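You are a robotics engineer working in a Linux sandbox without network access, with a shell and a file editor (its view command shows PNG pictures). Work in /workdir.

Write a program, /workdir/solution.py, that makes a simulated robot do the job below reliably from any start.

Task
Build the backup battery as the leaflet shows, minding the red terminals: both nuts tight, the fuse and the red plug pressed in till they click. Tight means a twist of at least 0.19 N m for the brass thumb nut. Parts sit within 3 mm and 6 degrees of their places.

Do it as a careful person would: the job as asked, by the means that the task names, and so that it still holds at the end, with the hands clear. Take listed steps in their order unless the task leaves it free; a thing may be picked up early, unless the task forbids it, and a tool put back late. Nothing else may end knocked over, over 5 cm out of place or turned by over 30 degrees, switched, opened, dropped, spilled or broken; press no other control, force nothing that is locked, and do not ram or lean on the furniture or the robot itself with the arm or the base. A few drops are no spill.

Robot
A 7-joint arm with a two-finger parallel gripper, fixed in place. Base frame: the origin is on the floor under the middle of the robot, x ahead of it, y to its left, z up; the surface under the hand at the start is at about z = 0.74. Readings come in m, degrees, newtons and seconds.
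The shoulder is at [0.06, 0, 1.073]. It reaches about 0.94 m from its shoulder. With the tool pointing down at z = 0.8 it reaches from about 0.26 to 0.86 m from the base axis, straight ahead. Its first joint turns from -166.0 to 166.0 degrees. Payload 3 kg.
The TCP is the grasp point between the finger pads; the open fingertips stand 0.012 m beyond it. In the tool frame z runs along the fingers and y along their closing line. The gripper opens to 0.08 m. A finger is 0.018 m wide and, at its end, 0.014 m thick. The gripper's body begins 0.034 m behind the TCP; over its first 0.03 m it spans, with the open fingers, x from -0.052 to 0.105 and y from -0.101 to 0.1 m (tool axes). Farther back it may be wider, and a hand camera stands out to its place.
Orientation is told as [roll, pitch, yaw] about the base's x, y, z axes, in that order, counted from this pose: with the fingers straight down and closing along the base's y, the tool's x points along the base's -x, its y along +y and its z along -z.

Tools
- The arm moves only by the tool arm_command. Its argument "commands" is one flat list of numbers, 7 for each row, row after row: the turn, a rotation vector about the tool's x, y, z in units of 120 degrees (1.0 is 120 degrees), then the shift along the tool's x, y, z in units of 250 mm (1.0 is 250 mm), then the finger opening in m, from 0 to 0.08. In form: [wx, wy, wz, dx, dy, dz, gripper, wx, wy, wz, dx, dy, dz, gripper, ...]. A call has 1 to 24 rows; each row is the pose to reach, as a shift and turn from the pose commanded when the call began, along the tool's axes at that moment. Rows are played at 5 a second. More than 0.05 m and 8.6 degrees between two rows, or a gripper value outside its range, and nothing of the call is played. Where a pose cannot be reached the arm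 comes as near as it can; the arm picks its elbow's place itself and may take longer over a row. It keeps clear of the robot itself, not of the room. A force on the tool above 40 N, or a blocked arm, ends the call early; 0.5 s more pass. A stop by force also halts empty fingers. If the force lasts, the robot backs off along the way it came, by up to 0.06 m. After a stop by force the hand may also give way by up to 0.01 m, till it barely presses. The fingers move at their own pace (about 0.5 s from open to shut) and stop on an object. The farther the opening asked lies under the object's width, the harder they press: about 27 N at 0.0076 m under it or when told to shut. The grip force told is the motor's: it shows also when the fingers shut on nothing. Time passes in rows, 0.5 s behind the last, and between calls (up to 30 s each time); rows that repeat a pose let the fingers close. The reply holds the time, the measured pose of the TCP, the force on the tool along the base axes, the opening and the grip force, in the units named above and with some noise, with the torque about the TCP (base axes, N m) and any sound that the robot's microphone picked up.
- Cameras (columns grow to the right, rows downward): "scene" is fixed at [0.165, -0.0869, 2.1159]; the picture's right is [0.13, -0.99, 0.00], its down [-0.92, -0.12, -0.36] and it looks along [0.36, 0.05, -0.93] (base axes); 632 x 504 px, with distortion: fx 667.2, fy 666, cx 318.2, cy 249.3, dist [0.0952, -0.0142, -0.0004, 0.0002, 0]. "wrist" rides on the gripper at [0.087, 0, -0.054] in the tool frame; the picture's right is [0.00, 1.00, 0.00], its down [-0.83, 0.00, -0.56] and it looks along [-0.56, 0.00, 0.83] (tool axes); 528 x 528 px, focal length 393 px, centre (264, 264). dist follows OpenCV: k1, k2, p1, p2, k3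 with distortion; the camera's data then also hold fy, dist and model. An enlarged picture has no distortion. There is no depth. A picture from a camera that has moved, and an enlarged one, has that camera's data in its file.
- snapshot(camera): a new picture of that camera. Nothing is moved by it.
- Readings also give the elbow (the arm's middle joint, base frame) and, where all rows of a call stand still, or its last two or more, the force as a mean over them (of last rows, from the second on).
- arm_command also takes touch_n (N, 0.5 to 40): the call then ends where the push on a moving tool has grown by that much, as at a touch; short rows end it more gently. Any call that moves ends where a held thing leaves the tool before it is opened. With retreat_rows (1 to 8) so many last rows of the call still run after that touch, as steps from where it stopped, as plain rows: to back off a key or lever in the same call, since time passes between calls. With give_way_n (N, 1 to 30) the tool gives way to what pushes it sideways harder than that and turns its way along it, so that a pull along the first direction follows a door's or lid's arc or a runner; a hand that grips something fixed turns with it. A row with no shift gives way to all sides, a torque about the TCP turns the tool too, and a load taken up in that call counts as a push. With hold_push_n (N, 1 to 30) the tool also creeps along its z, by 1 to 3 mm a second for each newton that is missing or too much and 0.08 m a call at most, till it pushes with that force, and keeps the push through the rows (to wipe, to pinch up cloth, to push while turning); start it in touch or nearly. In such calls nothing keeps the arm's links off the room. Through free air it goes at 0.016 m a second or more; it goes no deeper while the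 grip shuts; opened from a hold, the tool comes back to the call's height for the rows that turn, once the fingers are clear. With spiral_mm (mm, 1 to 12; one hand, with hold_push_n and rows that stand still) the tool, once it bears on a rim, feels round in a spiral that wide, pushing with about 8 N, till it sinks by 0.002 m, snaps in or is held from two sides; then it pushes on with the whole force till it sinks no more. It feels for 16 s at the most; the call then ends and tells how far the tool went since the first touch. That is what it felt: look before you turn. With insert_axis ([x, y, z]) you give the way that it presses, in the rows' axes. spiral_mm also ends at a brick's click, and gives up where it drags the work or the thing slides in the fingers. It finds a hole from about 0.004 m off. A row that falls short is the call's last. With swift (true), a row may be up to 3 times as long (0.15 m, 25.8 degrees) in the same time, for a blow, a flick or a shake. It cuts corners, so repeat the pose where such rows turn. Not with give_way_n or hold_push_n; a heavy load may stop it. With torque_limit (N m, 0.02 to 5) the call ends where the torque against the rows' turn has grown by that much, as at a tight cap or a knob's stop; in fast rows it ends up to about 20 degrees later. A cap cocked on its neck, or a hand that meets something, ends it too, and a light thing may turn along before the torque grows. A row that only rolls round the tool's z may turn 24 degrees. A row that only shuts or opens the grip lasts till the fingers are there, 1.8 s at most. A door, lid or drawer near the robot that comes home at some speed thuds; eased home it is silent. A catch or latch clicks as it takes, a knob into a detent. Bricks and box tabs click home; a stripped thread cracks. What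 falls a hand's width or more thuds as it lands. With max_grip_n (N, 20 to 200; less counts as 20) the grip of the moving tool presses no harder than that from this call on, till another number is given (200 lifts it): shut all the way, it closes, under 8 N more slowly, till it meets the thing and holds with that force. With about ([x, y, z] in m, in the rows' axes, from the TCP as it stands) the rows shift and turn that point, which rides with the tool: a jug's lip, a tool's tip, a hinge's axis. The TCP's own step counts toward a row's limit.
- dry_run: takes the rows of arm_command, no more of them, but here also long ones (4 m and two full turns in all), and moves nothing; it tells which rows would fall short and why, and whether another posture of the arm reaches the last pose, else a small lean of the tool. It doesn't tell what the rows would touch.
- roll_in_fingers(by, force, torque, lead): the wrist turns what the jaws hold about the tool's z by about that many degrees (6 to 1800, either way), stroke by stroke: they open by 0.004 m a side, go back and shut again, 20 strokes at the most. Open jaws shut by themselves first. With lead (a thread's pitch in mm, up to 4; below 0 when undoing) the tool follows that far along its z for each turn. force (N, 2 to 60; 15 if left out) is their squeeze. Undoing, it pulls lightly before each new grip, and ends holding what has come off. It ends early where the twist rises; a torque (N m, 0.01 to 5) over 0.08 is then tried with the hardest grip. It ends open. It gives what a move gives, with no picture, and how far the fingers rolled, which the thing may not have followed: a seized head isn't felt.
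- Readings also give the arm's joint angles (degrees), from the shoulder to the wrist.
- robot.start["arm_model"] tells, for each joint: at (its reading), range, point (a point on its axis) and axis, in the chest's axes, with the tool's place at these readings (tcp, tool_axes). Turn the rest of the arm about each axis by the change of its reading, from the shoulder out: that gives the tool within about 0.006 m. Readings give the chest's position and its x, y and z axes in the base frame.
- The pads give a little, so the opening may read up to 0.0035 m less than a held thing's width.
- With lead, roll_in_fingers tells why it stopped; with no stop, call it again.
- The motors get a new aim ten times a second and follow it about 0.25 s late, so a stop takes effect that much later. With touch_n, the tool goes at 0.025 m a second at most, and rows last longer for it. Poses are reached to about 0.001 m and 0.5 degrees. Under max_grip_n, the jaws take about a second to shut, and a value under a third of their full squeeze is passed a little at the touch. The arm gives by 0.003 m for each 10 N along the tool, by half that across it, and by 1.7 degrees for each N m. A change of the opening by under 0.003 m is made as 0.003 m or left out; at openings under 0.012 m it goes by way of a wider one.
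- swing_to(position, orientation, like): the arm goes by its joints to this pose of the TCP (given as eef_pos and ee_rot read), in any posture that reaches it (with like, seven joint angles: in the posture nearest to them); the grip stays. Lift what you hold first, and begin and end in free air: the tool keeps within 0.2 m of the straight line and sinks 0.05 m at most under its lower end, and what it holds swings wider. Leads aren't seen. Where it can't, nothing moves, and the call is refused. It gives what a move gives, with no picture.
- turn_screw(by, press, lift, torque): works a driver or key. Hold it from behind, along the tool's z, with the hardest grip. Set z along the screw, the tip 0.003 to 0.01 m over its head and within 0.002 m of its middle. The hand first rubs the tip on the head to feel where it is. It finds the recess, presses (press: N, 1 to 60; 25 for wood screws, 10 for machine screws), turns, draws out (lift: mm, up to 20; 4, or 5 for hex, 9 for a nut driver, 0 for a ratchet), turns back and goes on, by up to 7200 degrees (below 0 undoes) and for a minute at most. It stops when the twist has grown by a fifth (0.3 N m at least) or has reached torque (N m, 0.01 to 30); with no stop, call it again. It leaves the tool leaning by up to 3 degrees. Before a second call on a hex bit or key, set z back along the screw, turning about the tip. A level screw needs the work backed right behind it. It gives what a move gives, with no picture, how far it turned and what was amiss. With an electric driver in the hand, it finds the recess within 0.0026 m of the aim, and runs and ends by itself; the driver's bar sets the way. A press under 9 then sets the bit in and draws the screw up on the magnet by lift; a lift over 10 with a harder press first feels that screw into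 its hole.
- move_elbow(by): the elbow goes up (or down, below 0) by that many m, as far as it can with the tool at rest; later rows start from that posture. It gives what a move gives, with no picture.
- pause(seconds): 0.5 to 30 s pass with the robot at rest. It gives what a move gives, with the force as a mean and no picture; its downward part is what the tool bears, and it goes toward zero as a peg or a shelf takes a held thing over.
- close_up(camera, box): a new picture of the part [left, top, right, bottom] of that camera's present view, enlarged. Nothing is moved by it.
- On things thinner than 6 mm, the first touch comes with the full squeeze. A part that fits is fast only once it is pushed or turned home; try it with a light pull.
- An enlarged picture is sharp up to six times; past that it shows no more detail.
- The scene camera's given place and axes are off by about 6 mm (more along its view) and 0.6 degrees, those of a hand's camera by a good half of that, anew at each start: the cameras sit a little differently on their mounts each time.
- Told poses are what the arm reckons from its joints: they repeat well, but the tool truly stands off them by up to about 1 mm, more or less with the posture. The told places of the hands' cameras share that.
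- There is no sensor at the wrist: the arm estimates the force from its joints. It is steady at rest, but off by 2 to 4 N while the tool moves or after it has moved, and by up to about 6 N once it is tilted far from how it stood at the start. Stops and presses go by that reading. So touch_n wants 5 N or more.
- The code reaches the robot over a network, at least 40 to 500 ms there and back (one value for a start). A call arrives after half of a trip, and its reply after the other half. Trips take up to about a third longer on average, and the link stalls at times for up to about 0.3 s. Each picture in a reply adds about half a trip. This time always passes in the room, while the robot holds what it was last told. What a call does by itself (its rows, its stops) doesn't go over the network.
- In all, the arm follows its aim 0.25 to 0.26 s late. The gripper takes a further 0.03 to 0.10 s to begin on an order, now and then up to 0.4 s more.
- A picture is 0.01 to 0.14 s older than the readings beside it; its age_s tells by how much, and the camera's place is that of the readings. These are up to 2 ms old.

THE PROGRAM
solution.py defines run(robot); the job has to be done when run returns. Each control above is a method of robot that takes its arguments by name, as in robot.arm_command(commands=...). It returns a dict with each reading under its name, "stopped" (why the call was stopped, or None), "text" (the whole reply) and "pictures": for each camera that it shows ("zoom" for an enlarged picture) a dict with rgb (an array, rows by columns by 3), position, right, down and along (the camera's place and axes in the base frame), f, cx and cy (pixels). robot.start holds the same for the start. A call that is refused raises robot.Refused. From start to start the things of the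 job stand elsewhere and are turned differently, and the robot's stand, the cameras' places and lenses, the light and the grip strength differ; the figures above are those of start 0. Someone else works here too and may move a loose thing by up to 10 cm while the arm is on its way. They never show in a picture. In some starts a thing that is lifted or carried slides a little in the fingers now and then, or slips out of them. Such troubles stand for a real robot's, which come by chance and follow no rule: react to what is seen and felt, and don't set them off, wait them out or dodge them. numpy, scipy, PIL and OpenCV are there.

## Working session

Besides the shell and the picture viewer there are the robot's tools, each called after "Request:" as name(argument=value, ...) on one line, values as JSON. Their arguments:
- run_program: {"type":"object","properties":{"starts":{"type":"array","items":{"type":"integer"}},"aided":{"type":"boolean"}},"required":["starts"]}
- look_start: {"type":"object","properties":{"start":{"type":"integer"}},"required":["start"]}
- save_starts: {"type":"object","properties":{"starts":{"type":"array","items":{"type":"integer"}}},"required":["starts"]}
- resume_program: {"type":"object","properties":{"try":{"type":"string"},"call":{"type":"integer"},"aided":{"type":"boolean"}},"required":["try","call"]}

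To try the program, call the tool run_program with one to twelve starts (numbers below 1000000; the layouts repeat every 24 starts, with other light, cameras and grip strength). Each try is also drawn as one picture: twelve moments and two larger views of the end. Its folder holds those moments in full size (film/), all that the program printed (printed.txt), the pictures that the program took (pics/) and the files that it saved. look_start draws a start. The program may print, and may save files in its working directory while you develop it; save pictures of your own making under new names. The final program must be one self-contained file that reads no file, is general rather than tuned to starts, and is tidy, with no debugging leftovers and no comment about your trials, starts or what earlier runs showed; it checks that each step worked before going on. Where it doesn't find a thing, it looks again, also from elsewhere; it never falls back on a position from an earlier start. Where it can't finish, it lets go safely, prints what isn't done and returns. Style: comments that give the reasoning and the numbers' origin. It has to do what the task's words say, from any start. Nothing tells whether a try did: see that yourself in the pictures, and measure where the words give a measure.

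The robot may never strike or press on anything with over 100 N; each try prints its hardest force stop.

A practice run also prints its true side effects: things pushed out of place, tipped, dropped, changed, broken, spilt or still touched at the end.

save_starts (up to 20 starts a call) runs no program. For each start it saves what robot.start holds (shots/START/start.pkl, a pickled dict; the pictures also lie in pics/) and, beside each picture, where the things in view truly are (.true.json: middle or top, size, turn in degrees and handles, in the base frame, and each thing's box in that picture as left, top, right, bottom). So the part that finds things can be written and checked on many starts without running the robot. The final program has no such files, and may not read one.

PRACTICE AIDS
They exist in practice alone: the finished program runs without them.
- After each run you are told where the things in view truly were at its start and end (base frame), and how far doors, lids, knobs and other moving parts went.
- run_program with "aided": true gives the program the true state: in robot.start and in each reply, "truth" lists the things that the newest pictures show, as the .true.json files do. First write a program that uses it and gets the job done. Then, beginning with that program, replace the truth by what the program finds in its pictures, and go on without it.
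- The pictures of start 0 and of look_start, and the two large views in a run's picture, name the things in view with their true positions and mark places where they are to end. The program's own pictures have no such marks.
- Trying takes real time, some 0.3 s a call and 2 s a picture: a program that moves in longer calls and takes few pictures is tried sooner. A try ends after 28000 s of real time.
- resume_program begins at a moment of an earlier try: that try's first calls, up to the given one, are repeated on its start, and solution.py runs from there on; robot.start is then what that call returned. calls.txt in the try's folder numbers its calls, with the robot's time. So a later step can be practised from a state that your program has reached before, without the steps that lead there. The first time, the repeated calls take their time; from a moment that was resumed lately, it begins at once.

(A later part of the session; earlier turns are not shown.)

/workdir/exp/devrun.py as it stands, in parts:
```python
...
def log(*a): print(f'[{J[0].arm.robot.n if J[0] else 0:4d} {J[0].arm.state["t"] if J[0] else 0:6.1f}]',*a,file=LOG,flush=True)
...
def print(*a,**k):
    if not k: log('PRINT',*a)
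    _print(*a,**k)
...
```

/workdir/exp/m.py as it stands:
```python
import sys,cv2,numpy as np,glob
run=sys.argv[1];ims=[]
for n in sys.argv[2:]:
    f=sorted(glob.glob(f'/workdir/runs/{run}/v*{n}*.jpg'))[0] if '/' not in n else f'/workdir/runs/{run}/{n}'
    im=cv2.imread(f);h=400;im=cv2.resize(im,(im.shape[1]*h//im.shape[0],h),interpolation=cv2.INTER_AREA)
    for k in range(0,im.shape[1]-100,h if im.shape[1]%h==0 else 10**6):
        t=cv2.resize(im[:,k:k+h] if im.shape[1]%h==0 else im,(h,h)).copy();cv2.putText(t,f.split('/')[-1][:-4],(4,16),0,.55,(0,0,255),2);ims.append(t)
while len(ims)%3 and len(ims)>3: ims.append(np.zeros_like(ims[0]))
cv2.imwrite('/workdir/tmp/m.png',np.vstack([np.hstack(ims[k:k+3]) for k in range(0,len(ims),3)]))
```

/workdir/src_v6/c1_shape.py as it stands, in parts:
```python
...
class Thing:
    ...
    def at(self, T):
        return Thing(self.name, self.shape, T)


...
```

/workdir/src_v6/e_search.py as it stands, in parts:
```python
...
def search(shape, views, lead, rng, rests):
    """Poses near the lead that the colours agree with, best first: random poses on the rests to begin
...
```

View /workdir/tmp/m.png

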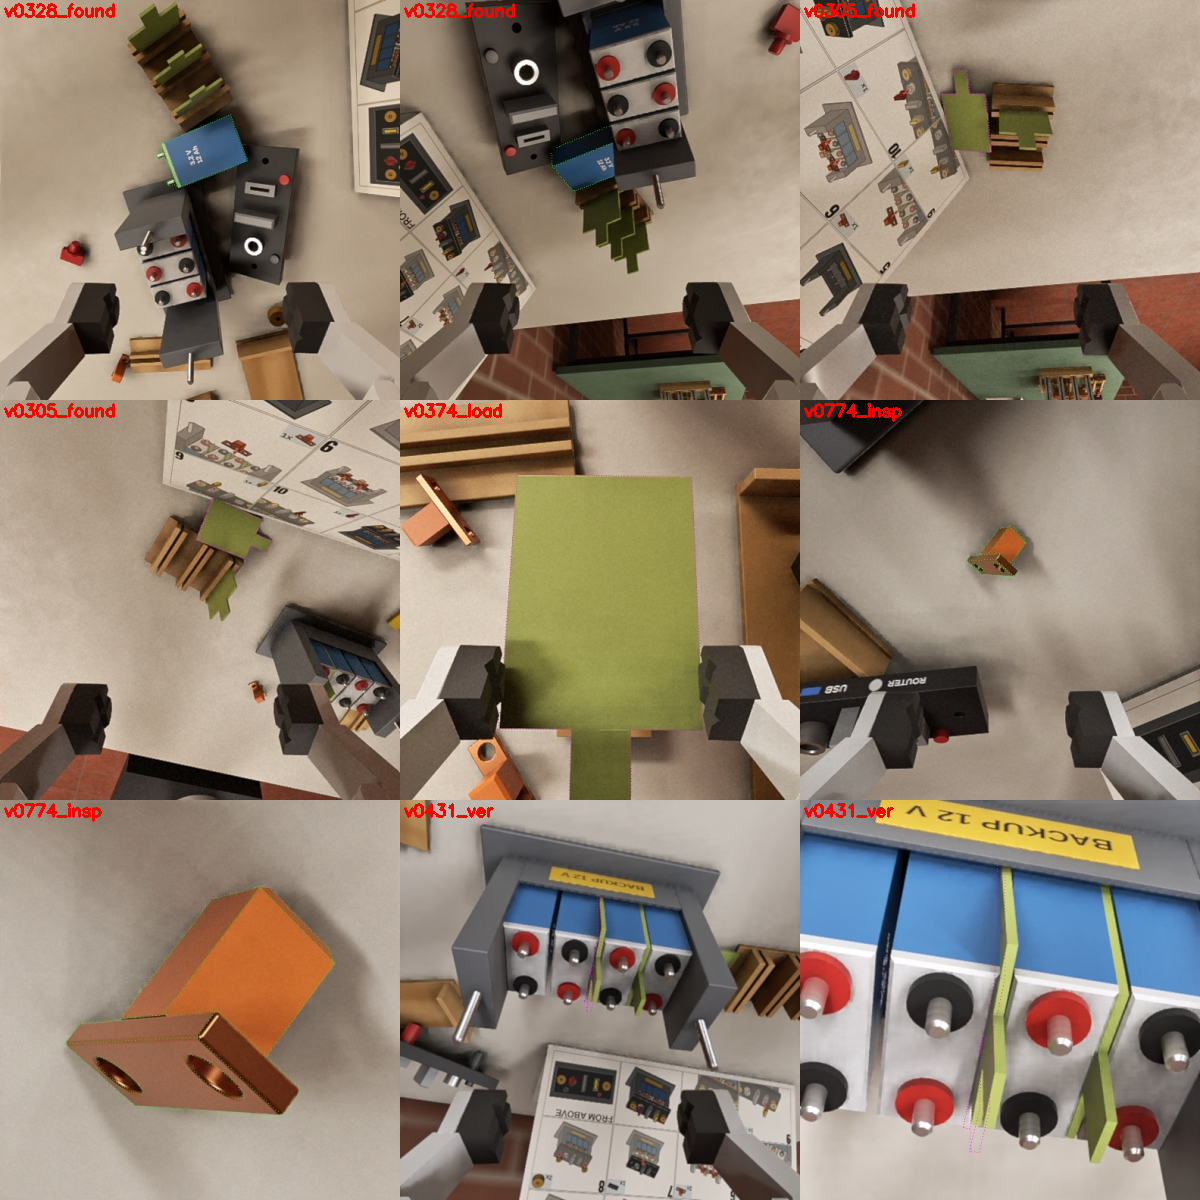

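```bash
cd /workdir && python3 - <<'EOF'
import glob,re
for f in sorted(glob.glob('runs/0[23][0-9]_start*/log.txt')):
    run=f.split('/')[1]
    if int(run[:3])<28: continue
    L=open(f).read().split('\n');takes=sum(' inspect ' in l for l in L);out=[];at=None;chaos=False;found=None;loaded=False
    for l in L:
        m=re.search(r'plan .* at \[([^\]]*)\]',l)
        if m: at=[float(x) for x in m[1].split()];chaos=False;loaded=0
        if ' load ' in l: loaded+=1
        if 'CHAOS' in l: chaos=True
        m=re.search(r'found \[([^\]]*)\].*tilt (\d+)',l)
        if m: found=[float(x) for x in m[1].split()],m[2]
        m=re.search(r'the (\w+) slipped',l)
        if m and not chaos: out.append(f'{m[1]}/{loaded}:{((found[0][0]-at[0])**2+(found[0][1]-at[1])**2)**.5*100:.0f}cm,{found[1]}')
    print(run,takes,out)
EOF
awk -F'[][ ]+' '$2>=404 && $2<=432' runs/033_start59/log.txt | cut -c1-170; grep -E "plan the (left|middle) div" runs/033_start59/log.txt | head -9 | cut -c1-150
```

```text
028_start24 13 []
028_start25 8 []
028_start26 24 []
028_start27 25 []
030_start24 22 ['cell/1:6cm,91', 'link/0:1cm,90', 'link/1:27cm,90']
030_start25 18 []
030_start26 15 []
030_start27 13 []
031_start27 4 ['cell/1:12cm,90']
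031_start28 17 []
031_start29 13 ['cell/1:31cm,90', 'lid/1:6cm,115']
031_start31 20 ['nut/0:0cm,0']
031_start32 14 ['cell/0:1cm,0']
031_start34 23 []
032_start24 20 []
032_start26 18 []
032_start29 20 ['cell/0:0cm,0', 'nut/1:18cm,180', 'plug/1:5cm,108']
032_start30 19 []
032_start32 18 []
032_start33 19 []
033_start49 21 ['nut/0:0cm,0']
033_start51 24 ['link/0:1cm,90', 'nut/0:0cm,0']
033_start52 9 ['cell/1:16cm,90', 'cell/0:8cm,90']
033_start55 13 []
033_start58 30 ['divider/1:53cm,90']
033_start59 27 []
[ 404  511.2]   load 0.72 [-0.81  0.2  -0.97]mm [-0.08  0.3   0.41]deg g 0.0538 31.8
[ 404  511.2]   battery 0.40 [ 0.42 -0.01  0.51]mm [ 0.12 -0.25 -0.13]deg
[ 407  515.4]   load 0.76 [ 0.1   0.11 -0.17]mm [ 0.01 -0.02 -0.23]deg g 0.0538 32.0
[ 407  515.4]   battery 0.39 [ 0.28 -0.37 -0.51]mm [-0.07 -0.41  0.11]deg
[ 423  529.2]   battery 0.40 [-0.05  0.49  0.29]mm [ 0.12  0.33 -0.03]deg
[ 427  533.1]   battery 0.42 [-0.96 -0.56 -0.59]mm [-0.18  0.17  0.04]deg
[ 431  539.2]   battery 0.47 [-0.13  1.5  -0.04]mm [0.45 0.01 0.07]deg
[ 431  539.2] VERIFY the middle divider False 0.27 1.00
[ 431  539.2]   recover divider [0.64 0.01 0.81] shows (np.float64(0.9999993954740101), np.float64(0.6789198037544556))
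[ 218  272.6] plan the left divider at [0.65 0.26 0.8 ] w 16.0 tcp [ 0.29  0.   92.78] lean 6>6 seat cost 0.0 1.6s
[ 224  284.2] plan the left divider at [0.65 0.22 0.8 ] w 16.0 tcp [ 0.29  0.   92.78] lean 6>6 seat cost 0.0 1.1s
[ 250  315.2] plan the left divider at [0.66 0.18 0.8 ] w 16.0 tcp [ 0.29  0.   92.78] lean 6>6 seat cost 0.0 0.7s
[ 264  334.1] plan the left divider at [0.65 0.22 0.8 ] w 16.0 tcp [ 0.29  0.   92.78] lean 5>6 seat cost 0.0 1.1s
[ 291  367.9] plan the left divider at [0.66 0.19 0.82] w 16.0 tcp [-0.29  0.   92.78] lean 6>6 seat cost 0.0 0.7s
[ 330  414.4] plan the middle divider at [0.66 0.18 0.8 ] w 16.0 tcp [ 0.29  0.   92.78] lean 6>6 seat cost 0.0 0.6s
[ 358  450.5] plan the middle divider at [0.64 0.33 0.74] w 55.0 tcp [-11.98   0.    61.71] lean 2>6 table [ 0.61 -0.22  0.76] tilt 90>90 cost 3.4 1.4
[ 383  484.0] plan the middle divider at [ 0.62 -0.27  0.76] w 55.0 tcp [-3.41  0.   66.69] lean 54>36 seat cost 2.1 1.6s
[ 440  551.2] plan the middle divider at [0.63 0.01 0.84] w 16.0 tcp [-0.29  0.   92.78] lean 3>6 seat cost 0.0 1.0s
```

```bash
cd /workdir
grep -E "plan .*nut|inspect|found|CHAOS|PRINT" runs/033_start49/log.txt | awk -F'[][ ]+' '$2>=570 && $2<=860' | cut -c1-160 | tail -22; ls runs/033_start49 | grep -E "v08[0-6]" | tr '\n' ' '; python3 exp/m.py 033_start49 $(ls runs/033_start49 | grep -E "v08[0-6].*(insp|ver)" | tail -2 | sed 's/^v//;s/.jpg//') 0841_bat
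```

```text
[ 592  790.2] plan the left nut at [ 0.6  -0.07  0.75] w 25.0 tcp [ 0.65 -0.65 18.75] lean 1>6 seat cost 0.6 1.0s
[ 597  797.6]   inspect [0.67 0.67] [-1.26  0.73  0.05]mm [ 4.62  5.81 -9.49]deg lift -0.0 tilt 0
[ 617  827.5]   found [ 0.6  -0.07  0.75] [0.67 0.67] lift -0.0 tilt 0
[ 617  827.5] PRINT the left nut: the nut slipped out of the fingers
[ 617  827.5] plan the left nut at [ 0.6  -0.07  0.75] w 25.0 tcp [ 0.   0.  18.8] lean 0>0 seat cost 0.6 0.8s
[ 622  838.1]   inspect [0.72 0.67] [-0.65 -0.3  -0.  ]mm [-0.    0.   -1.81]deg lift -0.0 tilt 0
[ 784 1077.3] plan the right nut NONE 1.2s
[ 794 1091.8]   found [0.58 0.27 0.75] [0.91 0.46] lift 0.8 tilt 9
[ 794 1091.8] plan the right nut NONE 1.3s
[ 794 1091.8] PRINT the right nut: no grip on a nut will do
[ 794 1091.8] plan the right nut NONE 1.2s
[ 802 1105.3]   found [0.58 0.27 0.75] [0.89 0.44] lift -0.2 tilt 12
[ 802 1105.3] plan the right nut NONE 1.1s
[ 802 1105.3] PRINT the right nut: no grip on a nut will do
[ 802 1105.3] plan the right nut NONE 0.9s
[ 810 1118.3]   found [0.58 0.27 0.75] [0.9  0.53] lift -1.0 tilt 35
[ 810 1118.3] plan the right nut NONE 1.1s
[ 810 1118.3] PRINT the right nut: no grip on a nut will do
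[ 810 1118.3] plan the right nut NONE 1.1s
[ 818 1131.4]   found [0.58 0.27 0.75] [0.91 0.45] lift 0.1 tilt 15
[ 818 1131.4] plan the right nut at [0.58 0.27 0.75] w 25.0 tcp [ 1.92 -1.92 18.37] lean 32>18 seat cost 0.6 0.4s
[ 823 1139.2]   inspect [0.88 0.46] [-1.05  0.98 -1.43]mm [ 1.6  -0.18 -1.57]deg lift -1.0 tilt 15
v0802_found.jpg v0802_lost.jpg v0810_found.jpg v0810_lost.jpg v0818_found.jpg v0823_insp.jpg v0833_load.jpg v0838_bat.jpg v0841_bat.jpg v0852_load.jpg v0857_bat.jpg v0857_ver.jpg v0862_bat.jpg 
```

View /workdir/tmp/m.png

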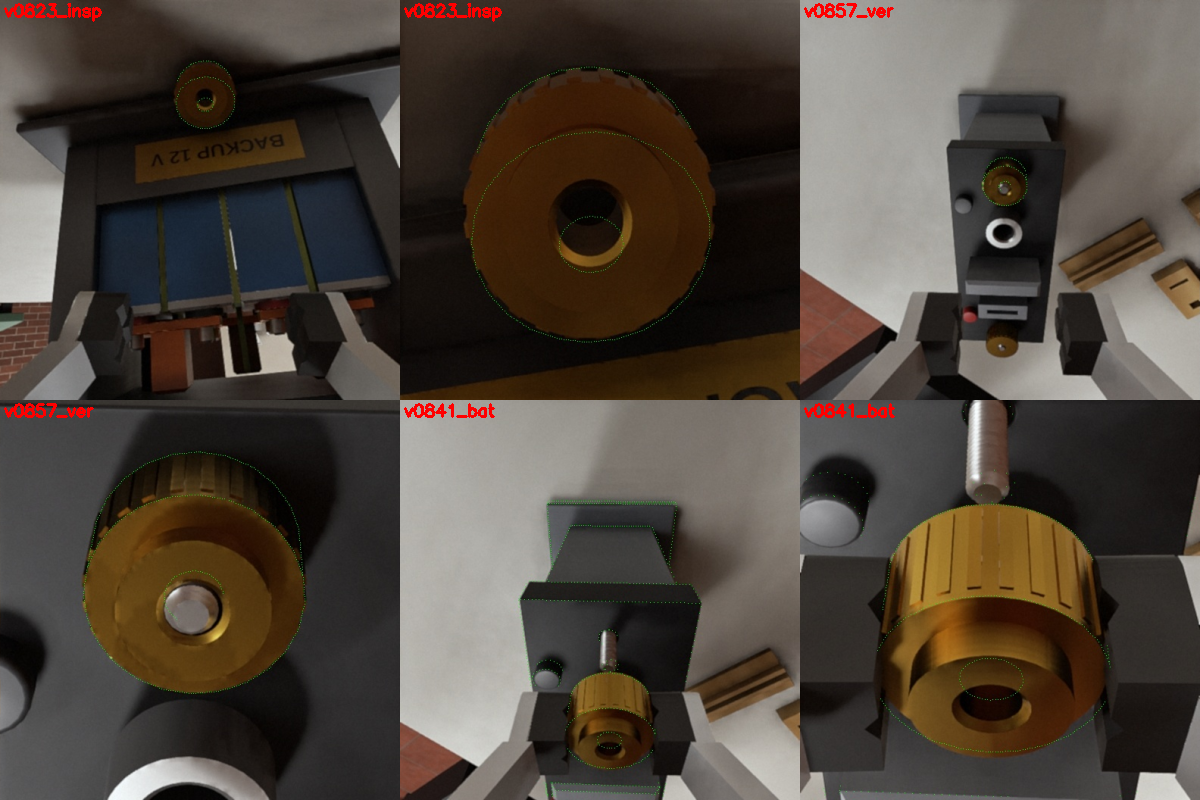

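```bash
cd /workdir; cat src/a_geom.py | sed -n 1,101p; sed -n 1,77p src/b_kin.py | grep -nE "def |\"\"\""
```

```text
import copy
import itertools
from contextlib import contextmanager
from functools import cached_property

import cv2
import numpy as np
from scipy import ndimage
from scipy.spatial import ConvexHull, KDTree
from scipy.spatial.transform import Rotation

MM = 0.001
TABLE = 0.74
UP = np.array([0.0, 0.0, 1.0])
DOWN = np.diag([-1.0, 1.0, -1.0])  # the tool's axes at roll = pitch = yaw = 0


# ---------------------------------------------------------------- poses

def unit(v):
    v = np.asarray(v, float)
    return v / np.maximum(np.linalg.norm(v, axis=-1, keepdims=True), 1e-12)


def turn(rotvec):
    return Rotation.from_rotvec(rotvec).as_matrix()


def rx(deg):
    return turn([np.radians(deg), 0, 0])


def ry(deg):
    return turn([0, np.radians(deg), 0])


def rz(deg):
    return turn([0, 0, np.radians(deg)])


def tipping(a, b):
    """The shortest turn that takes direction a to direction b."""
    return Rotation.align_vectors([b], [a])[0].as_matrix()


def pose(R=np.eye(3), p=(0, 0, 0)):
    """A 4 x 4 pose, or a stack of them."""
    T = np.zeros(np.broadcast_shapes(np.shape(R)[:-2], np.shape(p)[:-1]) + (4, 4))
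    T[..., :3, :3], T[..., :3, 3], T[..., 3, 3] = R, p, 1
    return T


def shift(x=0.0, y=0.0, z=0.0):
    return pose(p=(x, y, z))


def nudge(x):
    """The pose for a turn x[:3] (rad) and a shift x[3:] (m)."""
    return pose(turn(x[:3]), x[3:6])


inv = np.linalg.inv


def apply(T, points):
    return np.asarray(points, float) @ T[:3, :3].T + T[:3, 3]


def rotvec_of(R):
    return Rotation.from_matrix(R).as_rotvec()


def angle_between(a, b):
    return float(np.degrees(np.arccos(np.clip(unit(a) @ unit(b), -1, 1))))


def gap(A, B):
    """Distance (m) and angle (degrees) between two poses."""
    return (float(np.linalg.norm(A[:3, 3] - B[:3, 3])),
            float(np.degrees(np.linalg.norm(rotvec_of(A[:3, :3].T @ B[:3, :3])))))


def alike(poses, T):
    """Which of the poses are within 3 cm and 30 degrees of T (a turn's trace is 1 + 2 cos)."""
    near = np.linalg.norm(poses[:, :3, 3] - T[:3, 3], axis=1) < 0.03
    return near & ((poses[:, :3, :3] * T[:3, :3]).sum((1, 2)) > 1 + 3 ** 0.5)


def between(A, B, s):
    w = rotvec_of(A[:3, :3].T @ B[:3, :3])
    return pose(A[:3, :3] @ turn(w * s), A[:3, 3] + (B[:3, 3] - A[:3, 3]) * s)


def heading(v):
    return float(np.degrees(np.arctan2(v[1], v[0])))


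def upright(T):
    """The pose with its tilt taken out."""
    return pose(rz(heading(T[:3, 0])), T[:3, 3])

5:    """The arm as robot.start["arm_model"] gives it; works on batches of postures (degrees)."""
7:    def __init__(self, start):
18:    def forward(self, q):
19:        """Tool poses, and each joint's point and axis."""
35:    def solve(self, goals, seeds, steps=40, margin=6.0, relax=0.0):
36:        """Damped least squares from the seeds. relax draws the spare freedom to an upright elbow
37:        and away from the joints' ends. Returns the postures and which of them reach."""
61:    def postures(self, goals):
62:        """An elbow-up posture for each goal, tried from both ends of the last joint's range."""
74:    def room(self, q):
75:        """Degrees left to the nearest joint end."""
```

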